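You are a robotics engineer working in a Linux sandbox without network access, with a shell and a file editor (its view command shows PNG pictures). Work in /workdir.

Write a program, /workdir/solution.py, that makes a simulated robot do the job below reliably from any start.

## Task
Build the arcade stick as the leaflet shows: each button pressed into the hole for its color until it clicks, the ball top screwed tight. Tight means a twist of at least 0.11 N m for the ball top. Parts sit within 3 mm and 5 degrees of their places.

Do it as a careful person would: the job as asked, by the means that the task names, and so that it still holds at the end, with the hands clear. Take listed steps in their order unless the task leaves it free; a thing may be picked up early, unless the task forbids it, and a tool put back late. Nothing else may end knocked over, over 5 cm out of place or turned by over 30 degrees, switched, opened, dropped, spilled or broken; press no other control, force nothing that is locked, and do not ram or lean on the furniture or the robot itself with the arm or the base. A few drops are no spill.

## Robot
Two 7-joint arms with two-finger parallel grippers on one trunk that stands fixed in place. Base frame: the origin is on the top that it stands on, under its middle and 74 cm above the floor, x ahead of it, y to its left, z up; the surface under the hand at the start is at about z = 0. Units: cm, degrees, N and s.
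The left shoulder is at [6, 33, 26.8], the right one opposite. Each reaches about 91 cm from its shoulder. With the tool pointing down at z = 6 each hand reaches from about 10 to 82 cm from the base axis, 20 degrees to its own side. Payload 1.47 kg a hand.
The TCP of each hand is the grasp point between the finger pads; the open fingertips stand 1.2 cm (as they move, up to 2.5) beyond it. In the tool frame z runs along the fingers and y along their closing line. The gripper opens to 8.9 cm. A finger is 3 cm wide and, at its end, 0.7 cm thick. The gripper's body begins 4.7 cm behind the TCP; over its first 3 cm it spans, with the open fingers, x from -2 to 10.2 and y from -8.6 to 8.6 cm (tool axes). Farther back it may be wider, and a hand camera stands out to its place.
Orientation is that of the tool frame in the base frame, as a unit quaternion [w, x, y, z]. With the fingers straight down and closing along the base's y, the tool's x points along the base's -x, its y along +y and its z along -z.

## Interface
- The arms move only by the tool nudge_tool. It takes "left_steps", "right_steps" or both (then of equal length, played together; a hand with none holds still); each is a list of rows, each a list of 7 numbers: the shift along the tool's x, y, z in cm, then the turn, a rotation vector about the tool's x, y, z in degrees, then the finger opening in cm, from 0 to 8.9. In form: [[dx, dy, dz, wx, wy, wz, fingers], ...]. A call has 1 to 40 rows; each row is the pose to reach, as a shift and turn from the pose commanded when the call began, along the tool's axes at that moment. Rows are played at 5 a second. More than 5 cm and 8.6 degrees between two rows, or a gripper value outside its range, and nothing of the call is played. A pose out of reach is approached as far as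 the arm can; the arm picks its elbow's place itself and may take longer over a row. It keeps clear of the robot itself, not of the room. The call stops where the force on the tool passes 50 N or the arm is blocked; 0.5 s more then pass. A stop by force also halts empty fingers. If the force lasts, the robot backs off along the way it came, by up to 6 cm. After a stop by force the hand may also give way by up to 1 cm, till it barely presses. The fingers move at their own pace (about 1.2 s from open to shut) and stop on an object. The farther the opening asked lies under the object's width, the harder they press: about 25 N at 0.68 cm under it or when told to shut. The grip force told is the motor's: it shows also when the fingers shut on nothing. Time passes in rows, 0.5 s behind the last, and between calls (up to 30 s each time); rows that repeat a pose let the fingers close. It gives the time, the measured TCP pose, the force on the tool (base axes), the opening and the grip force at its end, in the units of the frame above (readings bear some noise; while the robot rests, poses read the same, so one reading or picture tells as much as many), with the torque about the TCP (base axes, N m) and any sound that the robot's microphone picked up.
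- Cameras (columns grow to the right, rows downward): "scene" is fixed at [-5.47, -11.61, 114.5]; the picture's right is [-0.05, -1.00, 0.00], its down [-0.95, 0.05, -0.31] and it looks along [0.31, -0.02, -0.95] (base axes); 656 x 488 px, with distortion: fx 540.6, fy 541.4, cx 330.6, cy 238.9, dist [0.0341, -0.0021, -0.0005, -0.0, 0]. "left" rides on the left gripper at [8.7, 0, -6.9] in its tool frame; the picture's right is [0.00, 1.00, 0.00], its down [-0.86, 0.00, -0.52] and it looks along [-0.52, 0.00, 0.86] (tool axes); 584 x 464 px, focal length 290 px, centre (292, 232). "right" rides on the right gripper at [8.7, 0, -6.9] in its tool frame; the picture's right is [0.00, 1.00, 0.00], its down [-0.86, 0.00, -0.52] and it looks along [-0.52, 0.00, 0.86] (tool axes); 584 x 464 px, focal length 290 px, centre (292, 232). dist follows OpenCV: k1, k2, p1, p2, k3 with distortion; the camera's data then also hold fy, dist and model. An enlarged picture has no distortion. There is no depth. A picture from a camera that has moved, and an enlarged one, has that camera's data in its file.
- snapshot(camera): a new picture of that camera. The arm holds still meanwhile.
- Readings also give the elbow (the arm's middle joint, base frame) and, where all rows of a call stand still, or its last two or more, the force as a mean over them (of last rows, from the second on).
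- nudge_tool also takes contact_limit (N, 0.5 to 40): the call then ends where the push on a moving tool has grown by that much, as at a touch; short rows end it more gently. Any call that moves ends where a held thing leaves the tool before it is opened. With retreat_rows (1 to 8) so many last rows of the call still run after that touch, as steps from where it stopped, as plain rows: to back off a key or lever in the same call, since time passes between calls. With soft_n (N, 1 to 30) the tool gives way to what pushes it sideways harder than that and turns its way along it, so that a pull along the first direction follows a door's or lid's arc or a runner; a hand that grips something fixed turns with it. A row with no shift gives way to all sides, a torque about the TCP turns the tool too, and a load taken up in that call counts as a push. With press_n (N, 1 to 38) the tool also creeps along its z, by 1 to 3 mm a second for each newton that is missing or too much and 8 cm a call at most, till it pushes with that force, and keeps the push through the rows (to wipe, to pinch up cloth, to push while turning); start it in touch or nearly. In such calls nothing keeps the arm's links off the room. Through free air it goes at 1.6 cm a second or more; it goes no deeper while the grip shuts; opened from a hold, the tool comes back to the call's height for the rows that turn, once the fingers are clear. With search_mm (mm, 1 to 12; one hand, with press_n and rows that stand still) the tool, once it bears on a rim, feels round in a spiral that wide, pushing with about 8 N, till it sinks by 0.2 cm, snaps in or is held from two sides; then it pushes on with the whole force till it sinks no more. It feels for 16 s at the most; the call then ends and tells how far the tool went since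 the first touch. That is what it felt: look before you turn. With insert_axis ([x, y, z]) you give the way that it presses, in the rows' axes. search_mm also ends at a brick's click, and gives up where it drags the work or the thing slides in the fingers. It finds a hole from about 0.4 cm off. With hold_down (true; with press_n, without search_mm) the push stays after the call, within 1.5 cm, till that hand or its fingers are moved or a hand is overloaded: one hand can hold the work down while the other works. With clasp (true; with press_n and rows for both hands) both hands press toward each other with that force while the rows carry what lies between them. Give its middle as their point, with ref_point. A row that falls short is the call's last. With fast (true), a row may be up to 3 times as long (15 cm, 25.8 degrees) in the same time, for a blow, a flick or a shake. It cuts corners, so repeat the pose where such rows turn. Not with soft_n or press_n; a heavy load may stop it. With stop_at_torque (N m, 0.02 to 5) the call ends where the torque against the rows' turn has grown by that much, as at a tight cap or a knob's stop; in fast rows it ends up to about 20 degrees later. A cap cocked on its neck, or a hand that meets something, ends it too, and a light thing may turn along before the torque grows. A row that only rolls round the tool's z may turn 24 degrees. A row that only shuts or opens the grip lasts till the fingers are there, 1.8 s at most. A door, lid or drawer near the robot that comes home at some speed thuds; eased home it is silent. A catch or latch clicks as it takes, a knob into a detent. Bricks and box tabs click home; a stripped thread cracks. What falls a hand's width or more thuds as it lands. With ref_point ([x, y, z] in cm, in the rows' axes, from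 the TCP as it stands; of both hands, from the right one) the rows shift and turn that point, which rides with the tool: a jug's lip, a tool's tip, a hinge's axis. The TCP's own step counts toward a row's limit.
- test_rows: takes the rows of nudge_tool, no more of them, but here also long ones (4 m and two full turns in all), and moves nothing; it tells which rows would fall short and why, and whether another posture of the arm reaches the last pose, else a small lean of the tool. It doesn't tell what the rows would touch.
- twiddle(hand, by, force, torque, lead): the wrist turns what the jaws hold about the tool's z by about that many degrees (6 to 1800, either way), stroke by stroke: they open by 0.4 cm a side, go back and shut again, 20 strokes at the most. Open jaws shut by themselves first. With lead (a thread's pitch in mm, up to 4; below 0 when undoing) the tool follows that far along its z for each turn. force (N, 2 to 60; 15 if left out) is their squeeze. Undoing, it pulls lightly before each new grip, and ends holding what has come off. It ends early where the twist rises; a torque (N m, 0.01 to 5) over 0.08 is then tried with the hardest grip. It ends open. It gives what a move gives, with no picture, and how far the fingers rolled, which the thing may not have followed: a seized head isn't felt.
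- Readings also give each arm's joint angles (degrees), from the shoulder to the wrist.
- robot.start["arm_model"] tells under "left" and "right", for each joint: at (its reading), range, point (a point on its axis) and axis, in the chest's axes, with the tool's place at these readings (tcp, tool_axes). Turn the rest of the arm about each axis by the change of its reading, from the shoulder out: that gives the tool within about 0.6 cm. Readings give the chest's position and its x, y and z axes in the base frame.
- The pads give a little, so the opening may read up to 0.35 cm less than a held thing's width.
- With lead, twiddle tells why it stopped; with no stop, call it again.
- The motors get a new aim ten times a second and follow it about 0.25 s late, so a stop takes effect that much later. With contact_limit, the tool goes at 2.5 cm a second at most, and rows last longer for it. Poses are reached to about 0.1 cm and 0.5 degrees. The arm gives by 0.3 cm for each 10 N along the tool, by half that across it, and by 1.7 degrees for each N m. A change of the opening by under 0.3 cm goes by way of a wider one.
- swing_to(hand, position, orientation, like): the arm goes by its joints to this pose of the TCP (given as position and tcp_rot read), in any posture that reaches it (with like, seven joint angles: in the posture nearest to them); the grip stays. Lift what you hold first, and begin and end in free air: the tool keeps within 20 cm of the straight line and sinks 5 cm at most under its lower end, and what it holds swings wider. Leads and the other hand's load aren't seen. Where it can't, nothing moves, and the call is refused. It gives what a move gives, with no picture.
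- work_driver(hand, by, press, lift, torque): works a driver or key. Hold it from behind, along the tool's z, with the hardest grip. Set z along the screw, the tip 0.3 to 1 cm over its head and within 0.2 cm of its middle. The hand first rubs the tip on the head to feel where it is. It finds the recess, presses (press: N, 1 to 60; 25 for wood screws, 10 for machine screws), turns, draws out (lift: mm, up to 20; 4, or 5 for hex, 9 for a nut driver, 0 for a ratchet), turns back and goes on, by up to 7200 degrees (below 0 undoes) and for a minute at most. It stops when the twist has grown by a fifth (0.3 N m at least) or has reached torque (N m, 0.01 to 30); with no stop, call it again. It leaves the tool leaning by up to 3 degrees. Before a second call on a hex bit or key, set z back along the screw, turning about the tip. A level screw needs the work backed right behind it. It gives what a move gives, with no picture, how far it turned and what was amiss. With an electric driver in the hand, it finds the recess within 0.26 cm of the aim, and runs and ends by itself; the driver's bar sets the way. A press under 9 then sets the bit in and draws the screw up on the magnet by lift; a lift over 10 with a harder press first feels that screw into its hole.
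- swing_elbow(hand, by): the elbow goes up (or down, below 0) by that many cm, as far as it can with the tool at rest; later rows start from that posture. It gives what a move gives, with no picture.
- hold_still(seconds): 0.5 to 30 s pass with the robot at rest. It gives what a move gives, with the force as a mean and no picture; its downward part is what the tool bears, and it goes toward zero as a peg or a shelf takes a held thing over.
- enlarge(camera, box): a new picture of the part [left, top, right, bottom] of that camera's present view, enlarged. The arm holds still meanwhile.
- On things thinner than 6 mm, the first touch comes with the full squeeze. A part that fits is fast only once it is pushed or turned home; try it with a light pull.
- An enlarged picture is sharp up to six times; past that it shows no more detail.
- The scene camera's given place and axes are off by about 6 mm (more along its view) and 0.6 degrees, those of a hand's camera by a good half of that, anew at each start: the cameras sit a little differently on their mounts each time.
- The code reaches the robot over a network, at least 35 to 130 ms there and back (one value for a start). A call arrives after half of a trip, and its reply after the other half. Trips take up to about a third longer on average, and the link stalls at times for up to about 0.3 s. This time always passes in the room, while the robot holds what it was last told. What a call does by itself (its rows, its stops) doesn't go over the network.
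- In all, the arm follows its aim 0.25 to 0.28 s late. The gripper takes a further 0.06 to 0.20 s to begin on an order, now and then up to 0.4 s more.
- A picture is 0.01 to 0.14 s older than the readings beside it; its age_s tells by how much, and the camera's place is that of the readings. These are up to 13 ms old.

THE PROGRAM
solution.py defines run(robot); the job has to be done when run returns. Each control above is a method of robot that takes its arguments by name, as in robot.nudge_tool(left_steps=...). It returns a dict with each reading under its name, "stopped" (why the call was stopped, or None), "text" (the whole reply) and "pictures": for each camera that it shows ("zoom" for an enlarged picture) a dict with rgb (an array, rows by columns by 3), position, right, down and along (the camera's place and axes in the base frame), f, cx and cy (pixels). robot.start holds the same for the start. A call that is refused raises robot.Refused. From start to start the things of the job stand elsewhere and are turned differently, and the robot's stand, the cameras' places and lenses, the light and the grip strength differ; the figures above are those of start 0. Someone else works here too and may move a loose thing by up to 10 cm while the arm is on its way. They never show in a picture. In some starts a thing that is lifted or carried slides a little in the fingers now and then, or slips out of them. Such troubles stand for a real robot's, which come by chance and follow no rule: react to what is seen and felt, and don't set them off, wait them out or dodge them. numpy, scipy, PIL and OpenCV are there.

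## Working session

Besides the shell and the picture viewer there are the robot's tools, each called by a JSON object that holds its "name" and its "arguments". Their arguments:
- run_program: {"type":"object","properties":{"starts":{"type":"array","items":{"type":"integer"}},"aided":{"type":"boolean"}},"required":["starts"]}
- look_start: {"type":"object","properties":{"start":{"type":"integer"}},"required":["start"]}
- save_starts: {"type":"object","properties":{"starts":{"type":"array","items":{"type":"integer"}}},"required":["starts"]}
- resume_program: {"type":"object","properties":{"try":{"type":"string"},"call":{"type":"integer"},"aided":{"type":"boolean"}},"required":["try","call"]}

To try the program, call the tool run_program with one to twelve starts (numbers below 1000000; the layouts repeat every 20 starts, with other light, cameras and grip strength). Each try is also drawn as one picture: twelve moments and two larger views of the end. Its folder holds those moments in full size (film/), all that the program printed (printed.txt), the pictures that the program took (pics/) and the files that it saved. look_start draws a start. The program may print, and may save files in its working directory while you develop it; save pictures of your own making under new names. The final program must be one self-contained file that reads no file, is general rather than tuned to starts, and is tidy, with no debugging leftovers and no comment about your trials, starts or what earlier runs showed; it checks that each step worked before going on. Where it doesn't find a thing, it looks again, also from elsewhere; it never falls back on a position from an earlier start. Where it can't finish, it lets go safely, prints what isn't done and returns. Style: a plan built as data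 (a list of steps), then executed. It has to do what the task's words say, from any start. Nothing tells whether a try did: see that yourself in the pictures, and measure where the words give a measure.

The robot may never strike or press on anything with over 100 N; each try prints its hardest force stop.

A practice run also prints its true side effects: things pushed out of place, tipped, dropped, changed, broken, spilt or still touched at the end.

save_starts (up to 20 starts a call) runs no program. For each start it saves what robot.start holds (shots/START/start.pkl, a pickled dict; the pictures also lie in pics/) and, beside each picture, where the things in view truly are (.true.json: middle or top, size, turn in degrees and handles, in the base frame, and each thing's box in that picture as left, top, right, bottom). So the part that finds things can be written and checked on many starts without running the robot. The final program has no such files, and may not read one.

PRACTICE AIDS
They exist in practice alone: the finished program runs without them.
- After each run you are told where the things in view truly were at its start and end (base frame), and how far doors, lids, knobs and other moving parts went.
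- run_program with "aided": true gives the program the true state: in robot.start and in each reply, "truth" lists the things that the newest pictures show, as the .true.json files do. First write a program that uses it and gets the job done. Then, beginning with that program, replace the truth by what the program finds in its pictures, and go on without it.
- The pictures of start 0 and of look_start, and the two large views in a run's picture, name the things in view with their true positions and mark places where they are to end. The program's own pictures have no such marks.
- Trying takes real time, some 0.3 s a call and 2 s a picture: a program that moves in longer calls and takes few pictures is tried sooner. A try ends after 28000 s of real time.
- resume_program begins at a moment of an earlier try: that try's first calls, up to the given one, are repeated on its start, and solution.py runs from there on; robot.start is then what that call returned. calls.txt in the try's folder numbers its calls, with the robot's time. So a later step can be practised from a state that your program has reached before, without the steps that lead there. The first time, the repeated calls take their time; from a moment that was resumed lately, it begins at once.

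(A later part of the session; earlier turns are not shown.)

{"name": "run_program", "arguments": {"starts": [200,221,242,263,284,305,326,347,368,389], "aided": false}}

```text
start 200: the program ran to its end; ended at 1133 s after 719 calls; force stops 0; side effects: none; picture: runs/024_start200/film.png
truly, at the start (base frame, cm): arcade stick case middle [26.5, -15.0, 4.7], turned -90.0 degrees; dust washer middle [26.5, 6.5, 1.9], turned -90.0 degrees; shaft cover middle [5.9, 14.5, 1.3], turned 58.0 degrees; ball top middle [26.0, 26.4, 1.7], turned 122.0 degrees; big teal button middle [45.7, -43.5, 1.4], turned 111.0 degrees; big orange button middle [32.3, -43.4, 2.3], turned 36.0 degrees; big yellow button middle [30.8, -56.5, 1.4], turned -75.0 degrees; big purple button middle [38.2, -43.1, 1.4], turned -116.0 degrees; big yellow button middle [25.3, -47.9, 2.3], turned -46.0 degrees; big purple button middle [39.1, -59.4, 1.4], turned -97.0 degrees; big teal button middle [7.2, -44.9, 1.4], turned -65.0 degrees; big orange button middle [24.6, -58.8, 1.4], turned -106.0 degrees; small white button middle [38.6, 2.3, 1.3], turned -117.0 degrees; small red button middle [39.4, -2.8, 1.4], turned -77.0 degrees; small green button middle [19.0, 29.8, 1.4], turned 147.0 degrees; small white button middle [38.5, 13.6, 1.4], turned 125.0 degrees
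truly, at the end (base frame, cm): arcade stick case middle [26.5, -15.0, 4.7], turned -90.0 degrees; dust washer middle [25.3, -6.5, 5.7], turned -120.0 degrees; shaft cover middle [25.3, -6.5, 7.1], turned 125.0 degrees; ball top middle [25.3, -6.5, 10.0], turned 102.0 degrees; big teal button middle [26.9, -14.4, 5.0], turned 170.0 degrees; big orange button middle [23.4, -26.1, 5.0], turned 49.0 degrees; big yellow button middle [28.2, -22.2, 5.0], turned -30.0 degrees; big purple button middle [27.6, -26.1, 5.0], turned -56.0 degrees; big yellow button middle [22.7, -14.4, 5.0], turned -75.0 degrees; big purple button middle [24.0, -18.3, 5.0], turned -129.0 degrees; big teal button middle [24.0, -22.2, 5.0], turned -65.0 degrees; big orange button middle [28.2, -18.3, 5.0], turned -1.0 degrees; small white button middle [33.2, -14.4, 5.0], turned 108.0 degrees; small red button middle [33.2, -18.3, 5.0], turned -81.0 degrees; small green button middle [33.2, -22.2, 5.0], turned -78.0 degrees; small white button middle [33.2, -26.1, 5.0], turned 63.0 degrees

start 221: the program ran to its end; ended at 1298 s after 811 calls; force stops 0; side effects: none; picture: runs/024_start221/film.png
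truly, at the start (base frame, cm): arcade stick case middle [26.5, -15.0, 4.7], turned -90.0 degrees; dust washer middle [26.5, 6.5, 1.9], turned -90.0 degrees; shaft cover middle [38.3, 12.7, 0.7], turned -91.0 degrees; ball top middle [12.4, 1.5, 1.7], turned -155.0 degrees; big teal button middle [26.5, -43.0, 2.3], turned -90.0 degrees; big orange button middle [8.8, -24.6, 1.4], turned -124.0 degrees; big yellow button middle [36.2, -54.4, 1.8], turned 35.0 degrees; big purple button middle [42.6, -55.6, 1.4], turned -142.0 degrees; big yellow button middle [38.0, -45.9, 1.8], turned 98.0 degrees; big purple button middle [8.1, -58.0, 1.4], turned 165.0 degrees; big teal button middle [8.4, -44.7, 1.4], turned 146.0 degrees; big orange button middle [27.8, -56.1, 1.6], turned 176.0 degrees; small white button middle [8.4, 11.2, 1.4], turned -96.0 degrees; small red button middle [26.5, 13.0, 2.3], turned -90.0 degrees; small green button middle [12.8, -6.3, 1.4], turned -144.0 degrees; small white button middle [41.8, 18.2, 1.4], turned 99.0 degrees
truly, at the end (base frame, cm): arcade stick case middle [26.5, -15.0, 4.7], turned -90.0 degrees; dust washer middle [25.3, -6.5, 5.7], turned -165.0 degrees; shaft cover middle [25.3, -6.5, 7.1], turned 119.0 degrees; ball top middle [25.3, -6.5, 10.0], turned 111.0 degrees; big teal button middle [26.9, -14.4, 5.0], turned -42.0 degrees; big orange button middle [28.2, -18.3, 5.0], turned -50.0 degrees; big yellow button middle [22.7, -14.4, 5.0], turned -66.0 degrees; big purple button middle [27.6, -26.1, 5.0], turned -65.0 degrees; big yellow button middle [28.2, -22.2, 5.0], turned -168.0 degrees; big purple button middle [24.0, -18.3, 5.0], turned -166.0 degrees; big teal button middle [24.0, -22.2, 5.0],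 turned -108.0 degrees; big orange button middle [23.4, -26.1, 5.0], turned -89.0 degrees; small white button middle [33.2, -14.4, 5.0], turned 99.0 degrees; small red button middle [33.2, -18.3, 5.0], turned -171.0 degrees; small green button middle [33.2, -22.2, 5.0], turned -66.0 degrees; small white button middle [33.2, -26.1, 5.0], turned 129.0 degrees

start 242: the program ran to its end; ended at 1087 s after 674 calls; force stops 0; side effects: none; picture: runs/024_start242/film.png
truly, at the start (base frame, cm): arcade stick case middle [31.5, 0.0, 4.7], turned -90.0 degrees; dust washer middle [31.5, 21.5, 1.9], turned -90.0 degrees; shaft cover middle [44.6, 1.2, 1.3], turned -166.0 degrees; ball top middle [43.5, 23.9, 1.7], turned -13.0 degrees; big teal button middle [49.9, -27.6, 1.4], turned 1.0 degrees; big orange button middle [15.6, 4.8, 1.4], turned 45.0 degrees; big yellow button middle [38.0, -21.5, 2.3], turned -90.0 degrees; big purple button middle [11.7, -14.0, 1.4], turned 45.0 degrees; big yellow button middle [29.1, -43.0, 1.4], turned -36.0 degrees; big purple button middle [36.6, -43.4, 1.4], turned -83.0 degrees; big teal button middle [15.2, -39.3, 1.4], turned 164.0 degrees; big orange button middle [44.8, -45.6, 1.4], turned -36.0 degrees; small red button middle [5.5, 12.2, 1.4], turned -170.0 degrees; small green button middle [31.8, 42.7, 1.4], turned 58.0 degrees; small white button middle [50.0, 25.6, 1.4], turned 17.0 degrees; big button board middle [31.5, -28.0, 0.5], turned -90.0 degrees
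truly, at the end (base frame, cm): arcade stick case middle [31.5, 0.0, 4.7], turned -90.0 degrees; dust washer middle [30.4, 8.5, 5.7], turned -64.0 degrees; shaft cover middle [30.3, 8.5, 7.1], turned -145.0 degrees; ball top middle [30.3, 8.5, 10.0], turned -93.0 degrees; big teal button middle [31.9, 0.6, 5.0], turned 74.0 degrees; big orange button middle [33.2, -3.3, 5.0], turned 40.0 degrees; big yellow button middle [27.7, 0.6, 5.0], turned -162.0 degrees; big purple button middle [32.6, -11.1, 5.0], turned 56.0 degrees; big yellow button middle [33.2, -7.2, 5.0], turned 110.0 degrees; big purple button middle [29.0, -3.3, 5.0], turned -114.0 degrees; big teal button middle [29.0, -7.2, 5.0], turned -145.0 degrees; big orange button middle [28.4, -11.1, 5.0], turned -55.0 degrees; small white button middle [38.2, 0.6, 5.0], turned -112.0 degrees; small red button middle [38.2, -3.3, 5.0], turned 72.0 degrees; small green button middle [38.2, -7.2, 5.0], turned -56.0 degrees; small white button middle [38.2, -11.1, 5.0], turned -55.0 degrees

start 263: the program ran to its end; ended at 1080 s after 630 calls; force stops 0; side effects: none; picture: runs/024_start263/film.png
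truly, at the start (base frame, cm): arcade stick case middle [31.5, 0.0, 4.7], turned -90.0 degrees; dust washer middle [31.5, 21.5, 1.9], turned -90.0 degrees; shaft cover middle [16.7, 15.0, 1.3], turned -135.0 degrees; ball top middle [43.7, 29.2, 1.7], turned -1.0 degrees; big teal button middle [23.9, -37.6, 2.3], turned -138.0 degrees; big orange button middle [15.4, 3.1, 1.4], turned -93.0 degrees; big yellow button middle [52.0, -24.1, 1.4], turned -124.0 degrees; big purple button middle [37.1, -46.9, 1.4], turned 60.0 degrees; big yellow button middle [24.6, -43.6, 1.4], turned -17.0 degrees; big purple button middle [49.2, -30.3, 1.4], turned -98.0 degrees; big teal button middle [37.7, -36.7, 2.3], turned -154.0 degrees; big orange button middle [31.5, -34.5, 2.3], turned -90.0 degrees; small white button middle [29.8, 43.0, 1.4], turned 86.0 degrees; small red button middle [16.3, 28.6, 1.4], turned 61.0 degrees; small green button middle [20.8, 43.8, 1.4], turned -75.0 degrees; small white button middle [19.0, 15.3, 1.3], turned 125.0 degrees
truly, at the end (base frame, cm): arcade stick case middle [31.5, 0.0, 4.7], turned -90.0 degrees; dust washer middle [30.3, 8.5, 5.7], turned -73.0 degrees; shaft cover middle [30.2, 8.5, 7.1], turned -145.0 degrees; ball top middle [30.3, 8.5, 10.0], turned -94.0 degrees; big teal button middle [29.0, -7.2, 5.0], turned 0.0 degrees; big orange button middle [28.4, -11.1, 5.0], turned -64.0 degrees; big yellow button middle [33.2, -7.2, 5.0], turned -125.0 degrees; big purple button middle [29.0, -3.3, 5.0], turned 57.0 degrees; big yellow button middle [27.7, 0.6, 5.0], turned -108.0 degrees; big purple button middle [32.6, -11.1, 5.0], turned -53.0 degrees; big teal button middle [31.9, 0.6, 5.0], turned -155.0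 degrees; big orange button middle [33.2, -3.3, 5.0], turned 33.0 degrees; small white button middle [38.2, -11.1, 5.0], turned -63.0 degrees; small red button middle [38.2, -3.3, 5.0], turned 1.0 degrees; small green button middle [38.2, -7.2, 5.0], turned 44.0 degrees; small white button middle [38.2, 0.6, 5.0], turned 79.0 degrees

start 284: the program ran to its end; ended at 962 s after 615 calls; force stops 0; side effects: none; picture: runs/024_start284/film.png
truly, at the start (base frame, cm): arcade stick case middle [26.5, -15.0, 4.7], turned -90.0 degrees; dust washer middle [26.5, 6.5, 1.9], turned -90.0 degrees; shaft cover middle [19.0, 26.2, 1.3], turned 71.0 degrees; ball top middle [33.0, 6.5, 3.0], turned -90.0 degrees; big teal button middle [12.4, -56.1, 1.4], turned -65.0 degrees; big orange button middle [20.0, -36.5, 2.3], turned -90.0 degrees; big yellow button middle [32.8, -51.0, 2.3], turned -163.0 degrees; big purple button middle [35.6, -61.4, 1.4], turned 171.0 degrees; big yellow button middle [43.4, -47.3, 1.4], turned -155.0 degrees; big purple button middle [8.3, -49.9, 1.4], turned -52.0 degrees; big teal button middle [43.2, -55.4, 1.4], turned 2.0 degrees; big orange button middle [33.2, -40.9, 2.3], turned -122.0 degrees; small white button middle [38.9, 19.6, 1.4], turned -164.0 degrees; small red button middle [47.0, 12.9, 1.4], turned -76.0 degrees; small green button middle [13.6, 21.3, 1.4], turned 129.0 degrees; small white button middle [20.2, 32.0, 1.4], turned -56.0 degrees
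truly, at the end (base frame, cm): arcade stick case middle [26.5, -15.0, 4.7], turned -90.0 degrees; dust washer middle [25.3, -6.5, 5.7], turned -123.0 degrees; shaft cover middle [25.3, -6.5, 7.1], turned -4.0 degrees; ball top middle [25.3, -6.5, 10.0], turned 82.0 degrees; big teal button middle [24.0, -22.2, 5.0], turned 72.0 degrees; big orange button middle [23.4, -26.1, 5.0], turned -152.0 degrees; big yellow button middle [28.2, -22.2, 5.0], turned -74.0 degrees; big purple button middle [24.0, -18.3, 5.0], turned 168.0 degrees; big yellow button middle [22.7, -14.4, 5.0], turned 101.0 degrees; big purple button middle [27.6, -26.1, 5.0], turned 79.0 degrees; big teal button middle [26.9, -14.4, 5.0], turned 120.0 degrees; big orange button middle [28.2, -18.3, 5.0], turned -34.0 degrees; small white button middle [33.2, -14.4, 5.0], turned -48.0 degrees; small red button middle [33.2, -18.3, 5.0], turned -169.0 degrees; small green button middle [33.2, -22.2, 5.0], turned -94.0 degrees; small white button middle [33.2, -26.1, 5.0], turned 62.0 degrees

start 305: the program ran to its end; ended at 1101 s after 685 calls; force stops 0; side effects: none; picture: runs/024_start305/film.png
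truly, at the start (base frame, cm): arcade stick case middle [31.5, 0.0, 4.7], turned -90.0 degrees; dust washer middle [31.5, 21.5, 1.9], turned -90.0 degrees; shaft cover middle [42.3, 29.9, 1.3], turned 142.0 degrees; ball top middle [18.9, 20.7, 1.7], turned -171.0 degrees; big teal button middle [26.5, -41.1, 1.6], turned 6.0 degrees; big orange button middle [16.3, -6.1, 1.4], turned 106.0 degrees; big yellow button middle [44.0, -41.0, 1.4], turned -17.0 degrees; big purple button middle [36.2, -46.7, 1.4], turned -90.0 degrees; big yellow button middle [10.8, -24.6, 1.4], turned 3.0 degrees; big purple button middle [51.9, -27.3, 1.4], turned 75.0 degrees; big teal button middle [45.0, -30.7, 1.4], turned -156.0 degrees; big orange button middle [35.5, -36.8, 2.3], turned -113.0 degrees; small white button middle [35.4, 43.4, 1.4], turned -84.0 degrees; small red button middle [11.9, 10.5, 1.4], turned 30.0 degrees; small green button middle [13.9, 27.6, 1.4], turned -112.0 degrees; small white button middle [47.4, 28.2, 1.4], turned 22.0 degrees
truly, at the end (base frame, cm): arcade stick case middle [31.5, 0.0, 4.7], turned -90.0 degrees; dust washer middle [30.3, 8.5, 5.7], turned -63.0 degrees; shaft cover middle [30.2, 8.5, 7.1], turned 151.0 degrees; ball top middle [30.3, 8.5, 10.0], turned 174.0 degrees; big teal button middle [29.0, -7.2, 5.0], turned -148.0 degrees; big orange button middle [28.4, -11.1, 5.0], turned 124.0 degrees; big yellow button middle [33.2, -7.2, 5.0], turned 165.0 degrees; big purple button middle [29.0, -3.3, 5.0], turned -108.0 degrees; big yellow button middle [27.7, 0.6, 5.0], turned -129.0 degrees; big purple button middle [32.6, -11.1, 5.0], turned 73.0 degrees; big teal button middle [31.9, 0.6, 5.0], turned -85.0 degrees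; big orange button middle [33.2, -3.3, 5.0], turned -51.0 degrees; small white button middle [38.2, -11.1, 5.0], turned -159.0 degrees; small red button middle [38.2, -3.3, 5.0], turned 72.0 degrees; small green button middle [38.2, -7.2, 5.0], turned 126.0 degrees; small white button middle [38.2, 0.6, 5.0], turned 130.0 degrees

start 326: the program ran to its end; ended at 917 s after 573 calls; force stops 0; side effects: none; picture: runs/024_start326/film.png
truly, at the start (base frame, cm): arcade stick case middle [31.5, 20.0, 4.7], turned -90.0 degrees; dust washer middle [31.5, 41.5, 1.9], turned -90.0 degrees; shaft cover middle [21.5, 62.6, 1.3], turned -76.0 degrees; ball top middle [17.7, 45.8, 1.7], turned -127.0 degrees; big teal button middle [49.1, -2.8, 1.4], turned -83.0 degrees; big orange button middle [12.8, 10.0, 1.4], turned 88.0 degrees; big purple button middle [55.5, -6.5, 1.4], turned 124.0 degrees; big yellow button middle [34.4, -25.6, 1.4], turned -71.0 degrees; big purple button middle [38.0, -8.0, 2.3], turned -90.0 degrees; big teal button middle [28.9, -15.4, 2.3], turned -41.0 degrees; small white button middle [16.8, 58.8, 1.4], turned 87.0 degrees; small red button middle [44.5, 37.6, 1.4], turned 117.0 degrees; small green button middle [34.0, 63.5, 1.4], turned -84.0 degrees; small white button middle [44.7, 52.7, 1.4], turned 58.0 degrees; leaflet middle [58.5, 27.8, 13.3], turned -92.0 degrees; big button board middle [31.5, -8.0, 0.5], turned -90.0 degrees
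truly, at the end (base frame, cm): arcade stick case middle [31.5, 20.0, 4.7], turned -90.0 degrees; dust washer middle [30.3, 28.6, 5.7], turned 62.0 degrees; shaft cover middle [30.2, 28.5, 7.1], turned 179.0 degrees; ball top middle [30.2, 28.5, 10.0], turned 120.0 degrees; big teal button middle [29.0, 12.8, 5.0], turned -68.0 degrees; big orange button middle [33.2, 16.7, 5.0], turned 177.0 degrees; big yellow button middle [33.2, 12.8, 5.0], turned -150.0 degrees; big purple button middle [32.6, 8.9, 5.0], turned 170.0 degrees; big yellow button middle [27.7, 20.6, 5.0], turned -131.0 degrees; big purple button middle [29.0, 16.7, 5.0], turned 3.0 degrees; big teal button middle [31.9, 20.6, 5.0], turned -56.0 degrees; big orange button middle [28.4, 8.9, 5.0], turned -141.0 degrees; small white button middle [38.2, 20.7, 5.0], turned 130.0 degrees; small red button middle [38.2, 16.8, 5.0], turned 71.0 degrees; small green button middle [38.2, 12.9, 5.0], turned 161.0 degrees; small white button middle [38.2, 9.0, 5.0], turned 131.0 degrees

start 347: the program ran to its end; ended at 1004 s after 590 calls; force stops 0; side effects: none; picture: runs/024_start347/film.png
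truly, at the start (base frame, cm): arcade stick case middle [31.5, -20.0, 4.7], turned -90.0 degrees; dust washer middle [31.5, 1.5, 1.9], turned -90.0 degrees; shaft cover middle [45.0, -1.6, 1.3], turned 79.0 degrees; ball top middle [18.4, 4.9, 1.7], turned -143.0 degrees; big teal button middle [16.4, -30.2, 1.4], turned 146.0 degrees; big yellow button middle [35.8, -57.2, 2.3], turned -14.0 degrees; big purple button middle [43.4, -44.6, 1.4], turned -103.0 degrees; big yellow button middle [16.4, -17.4, 1.4], turned -119.0 degrees; big purple button middle [45.4, -55.7, 1.4], turned 76.0 degrees; big teal button middle [34.4, -64.5, 1.4], turned 130.0 degrees; small white button middle [44.4, 6.9, 1.4], turned 34.0 degrees; small red button middle [44.8, -6.4, 1.4], turned -170.0 degrees; small green button middle [11.4, 10.4, 1.4], turned -102.0 degrees; small white button middle [16.1, 20.2, 1.4], turned 50.0 degrees; big button board middle [31.5, -48.0, 0.5], turned -90.0 degrees; stick parts board middle [31.5, 8.0, 1.2], turned -90.0 degrees
truly, at the end (base frame, cm): arcade stick case middle [31.5, -20.0, 4.7], turned -90.0 degrees; dust washer middle [30.3, -11.5, 5.7], turned 137.0 degrees; shaft cover middle [30.3, -11.5, 7.1], turned 75.0 degrees; ball top middle [30.3, -11.5, 10.0], turned -43.0 degrees; big teal button middle [31.9, -19.4, 5.0], turned 82.0 degrees; big orange button middle [28.4, -31.1, 5.0], turned -145.0 degrees; big yellow button middle [27.7, -19.4, 5.0], turned -73.0 degrees; big purple button middle [32.6, -31.1, 5.0], turned -73.0 degrees; big yellow button middle [33.2, -27.2, 5.0], turned -43.0 degrees; big purple button middle [29.0, -23.3, 5.0], turned 75.0 degrees; big teal button middle [29.0, -27.2, 5.0], turned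 -123.0 degrees; big orange button middle [33.2, -23.3, 5.0], turned -146.0 degrees; small white button middle [38.2, -19.4, 5.0], turned 168.0 degrees; small red button middle [38.2, -23.3, 5.0], turned 147.0 degrees; small green button middle [38.2, -27.2, 5.0], turned -118.0 degrees; small white button middle [38.2, -31.1, 5.0], turned 172.0 degrees

start 368: the program ran to its end; ended at 1007 s after 603 calls; force stops 0; side effects: none; picture: runs/024_start368/film.png
truly, at the start (base frame, cm): arcade stick case middle [31.5, 0.0, 4.7], turned -90.0 degrees; dust washer middle [31.8, 20.9, 1.9], turned -91.0 degrees; shaft cover middle [45.1, 16.3, 1.3], turned -25.0 degrees; ball top middle [38.3, 20.8, 3.0], turned -91.0 degrees; big teal button middle [9.3, -17.6, 1.4], turned 6.0 degrees; big orange button middle [40.8, -39.8, 1.4], turned 34.0 degrees; big yellow button middle [50.2, -26.9, 1.4], turned 42.0 degrees; big purple button middle [39.0, -23.0, 2.3], turned -133.0 degrees; big yellow button middle [16.1, -30.1, 1.4], turned 150.0 degrees; big purple button middle [41.0, -29.6, 2.3], turned 55.0 degrees; big teal button middle [18.2, -42.8, 1.4], turned 4.0 degrees; big orange button middle [27.7, -44.1, 1.4], turned 172.0 degrees; small white button middle [18.1, 32.3, 1.4], turned 81.0 degrees; small red button middle [24.7, 41.9, 1.4], turned 46.0 degrees; small green button middle [47.5, 25.7, 1.4], turned 164.0 degrees; small white button middle [9.2, 21.8, 1.4], turned 106.0 degrees
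truly, at the end (base frame, cm): arcade stick case middle [31.5, 0.0, 4.7], turned -90.0 degrees; dust washer middle [30.3, 8.5, 5.7], turned 75.0 degrees; shaft cover middle [30.4, 8.5, 7.1], turned -134.0 degrees; ball top middle [30.3, 8.5, 10.0], turned -155.0 degrees; big teal button middle [29.0, -7.2, 5.0], turned 50.0 degrees; big orange button middle [28.4, -11.1, 5.0], turned 60.0 degrees; big yellow button middle [27.7, 0.6, 5.0], turned -77.0 degrees; big purple button middle [29.0, -3.3, 5.0], turned -148.0 degrees; big yellow button middle [33.2, -7.2, 5.0], turned -151.0 degrees; big purple button middle [32.6, -11.1, 5.0], turned 68.0 degrees; big teal button middle [31.9, 0.6, 5.0], turned -11.0 degrees; big orange button middle [33.2, -3.3, 5.0], turned -37.0 degrees; small white button middle [38.2, 0.6, 5.0], turned -11.0 degrees; small red button middle [38.2, -3.3, 5.0], turned 151.0 degrees; small green button middle [38.2, -7.2, 5.0], turned 78.0 degrees; small white button middle [38.2, -11.1, 5.0], turned -95.0 degrees

start 389: the program ran to its end; ended at 977 s after 617 calls; force stops 0; side effects: none; picture: runs/024_start389/film.png
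truly, at the start (base frame, cm): arcade stick case middle [31.5, -20.0, 4.7], turned -90.0 degrees; dust washer middle [31.5, 1.5, 1.9], turned -90.0 degrees; shaft cover middle [15.1, 5.9, 1.3], turned -178.0 degrees; ball top middle [22.3, 23.9, 1.7], turned 47.0 degrees; big teal button middle [16.8, -53.5, 1.4], turned -55.0 degrees; big orange button middle [16.8, -41.9, 1.4], turned 10.0 degrees; big yellow button middle [24.1, -53.2, 2.3], turned -56.0 degrees; big purple button middle [39.8, -66.0, 1.4], turned 90.0 degrees; big yellow button middle [38.0, -49.2, 2.3], turned -49.0 degrees; big purple button middle [49.1, -48.1, 1.4], turned 173.0 degrees; big teal button middle [31.7, -62.1, 1.4], turned -18.0 degrees; big orange button middle [23.4, -65.9, 1.4], turned 59.0 degrees; small white button middle [32.9, 23.1, 1.4], turned 12.0 degrees; small red button middle [46.6, 9.1, 1.4], turned -140.0 degrees; small green button middle [10.1, -5.4, 1.4], turned 17.0 degrees; small white button middle [43.5, -1.9, 1.4], turned -108.0 degrees
truly, at the end (base frame, cm): arcade stick case middle [31.5, -20.0, 4.7], turned -90.0 degrees; dust washer middle [30.3, -11.5, 5.7], turned 119.0 degrees; shaft cover middle [30.2, -11.5, 7.1], turned 115.0 degrees; ball top middle [30.3, -11.5, 10.0], turned -19.0 degrees; big teal button middle [31.9, -19.4, 5.0], turned -57.0 degrees; big orange button middle [28.4, -31.1, 5.0], turned 101.0 degrees; big yellow button middle [33.2, -27.2, 5.0], turned 49.0 degrees; big purple button middle [29.0, -23.3, 5.0], turned 116.0 degrees; big yellow button middle [27.7, -19.4, 5.0], turned -93.0 degrees; big purple button middle [32.6, -31.1, 5.0], turned -175.0 degrees; big teal button middle [29.0, -27.2, 5.0], turned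 75.0 degrees; big orange button middle [33.2, -23.3, 5.0], turned -147.0 degrees; small white button middle [38.2, -31.1, 5.0], turned 149.0 degrees; small red button middle [38.2, -23.3, 5.0], turned 116.0 degrees; small green button middle [38.2, -27.2, 5.0], turned -72.0 degrees; small white button middle [38.2, -19.4, 5.0], turned 25.0 degrees
```

```bash
cd /workdir && cmp solution.py dev/final_024.py && ls runs/024_start200 runs/024_start200/film | head -40; for d in runs/024_*; do echo "$d printed: $(wc -c < $d/printed.txt) twiddles: $(grep -c twiddle $d/calls.txt) snapshots: $(grep -c snapshot $d/calls.txt)"; done; tail -12 runs/024_start200/calls.txt; cat runs/024_start200/printed.txt
```

```text
runs/024_start200:
calls.txt
film
film.png
pics
printed.txt
solution.py

runs/024_start200/film:
00_0s.png
01_37s.png
02_84s.png
03_122s.png
04_177s.png
05_248s.png
06_346s.png
07_476s.png
08_662s.png
09_776s.png
10_913s.png
11_1133s.png
runs/024_start200 printed: 0 twiddles: 3 snapshots: 100
runs/024_start221 printed: 0 twiddles: 3 snapshots: 105
runs/024_start242 printed: 0 twiddles: 3 snapshots: 92
runs/024_start263 printed: 0 twiddles: 3 snapshots: 86
runs/024_start284 printed: 0 twiddles: 3 snapshots: 86
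runs/024_start305 printed: 0 twiddles: 3 snapshots: 92
runs/024_start326 printed: 0 twiddles: 3 snapshots: 82
runs/024_start347 printed: 0 twiddles: 3 snapshots: 84
runs/024_start368 printed: 0 twiddles: 3 snapshots: 83
runs/024_start389 printed: 0 twiddles: 3 snapshots: 88
708 1083.4 s twiddle
709 1118.8 s twiddle
710 1120.2 s nudge_tool
711 1121.7 s swing_to
712 1122.7 s nudge_tool
713 1124.1 s swing_to
714 1124.1 s snapshot
715 1124.3 s enlarge
716 1127.3 s swing_to
717 1129.3 s swing_to
718 1132.3 s swing_to
719 1133.1 s swing_to
```

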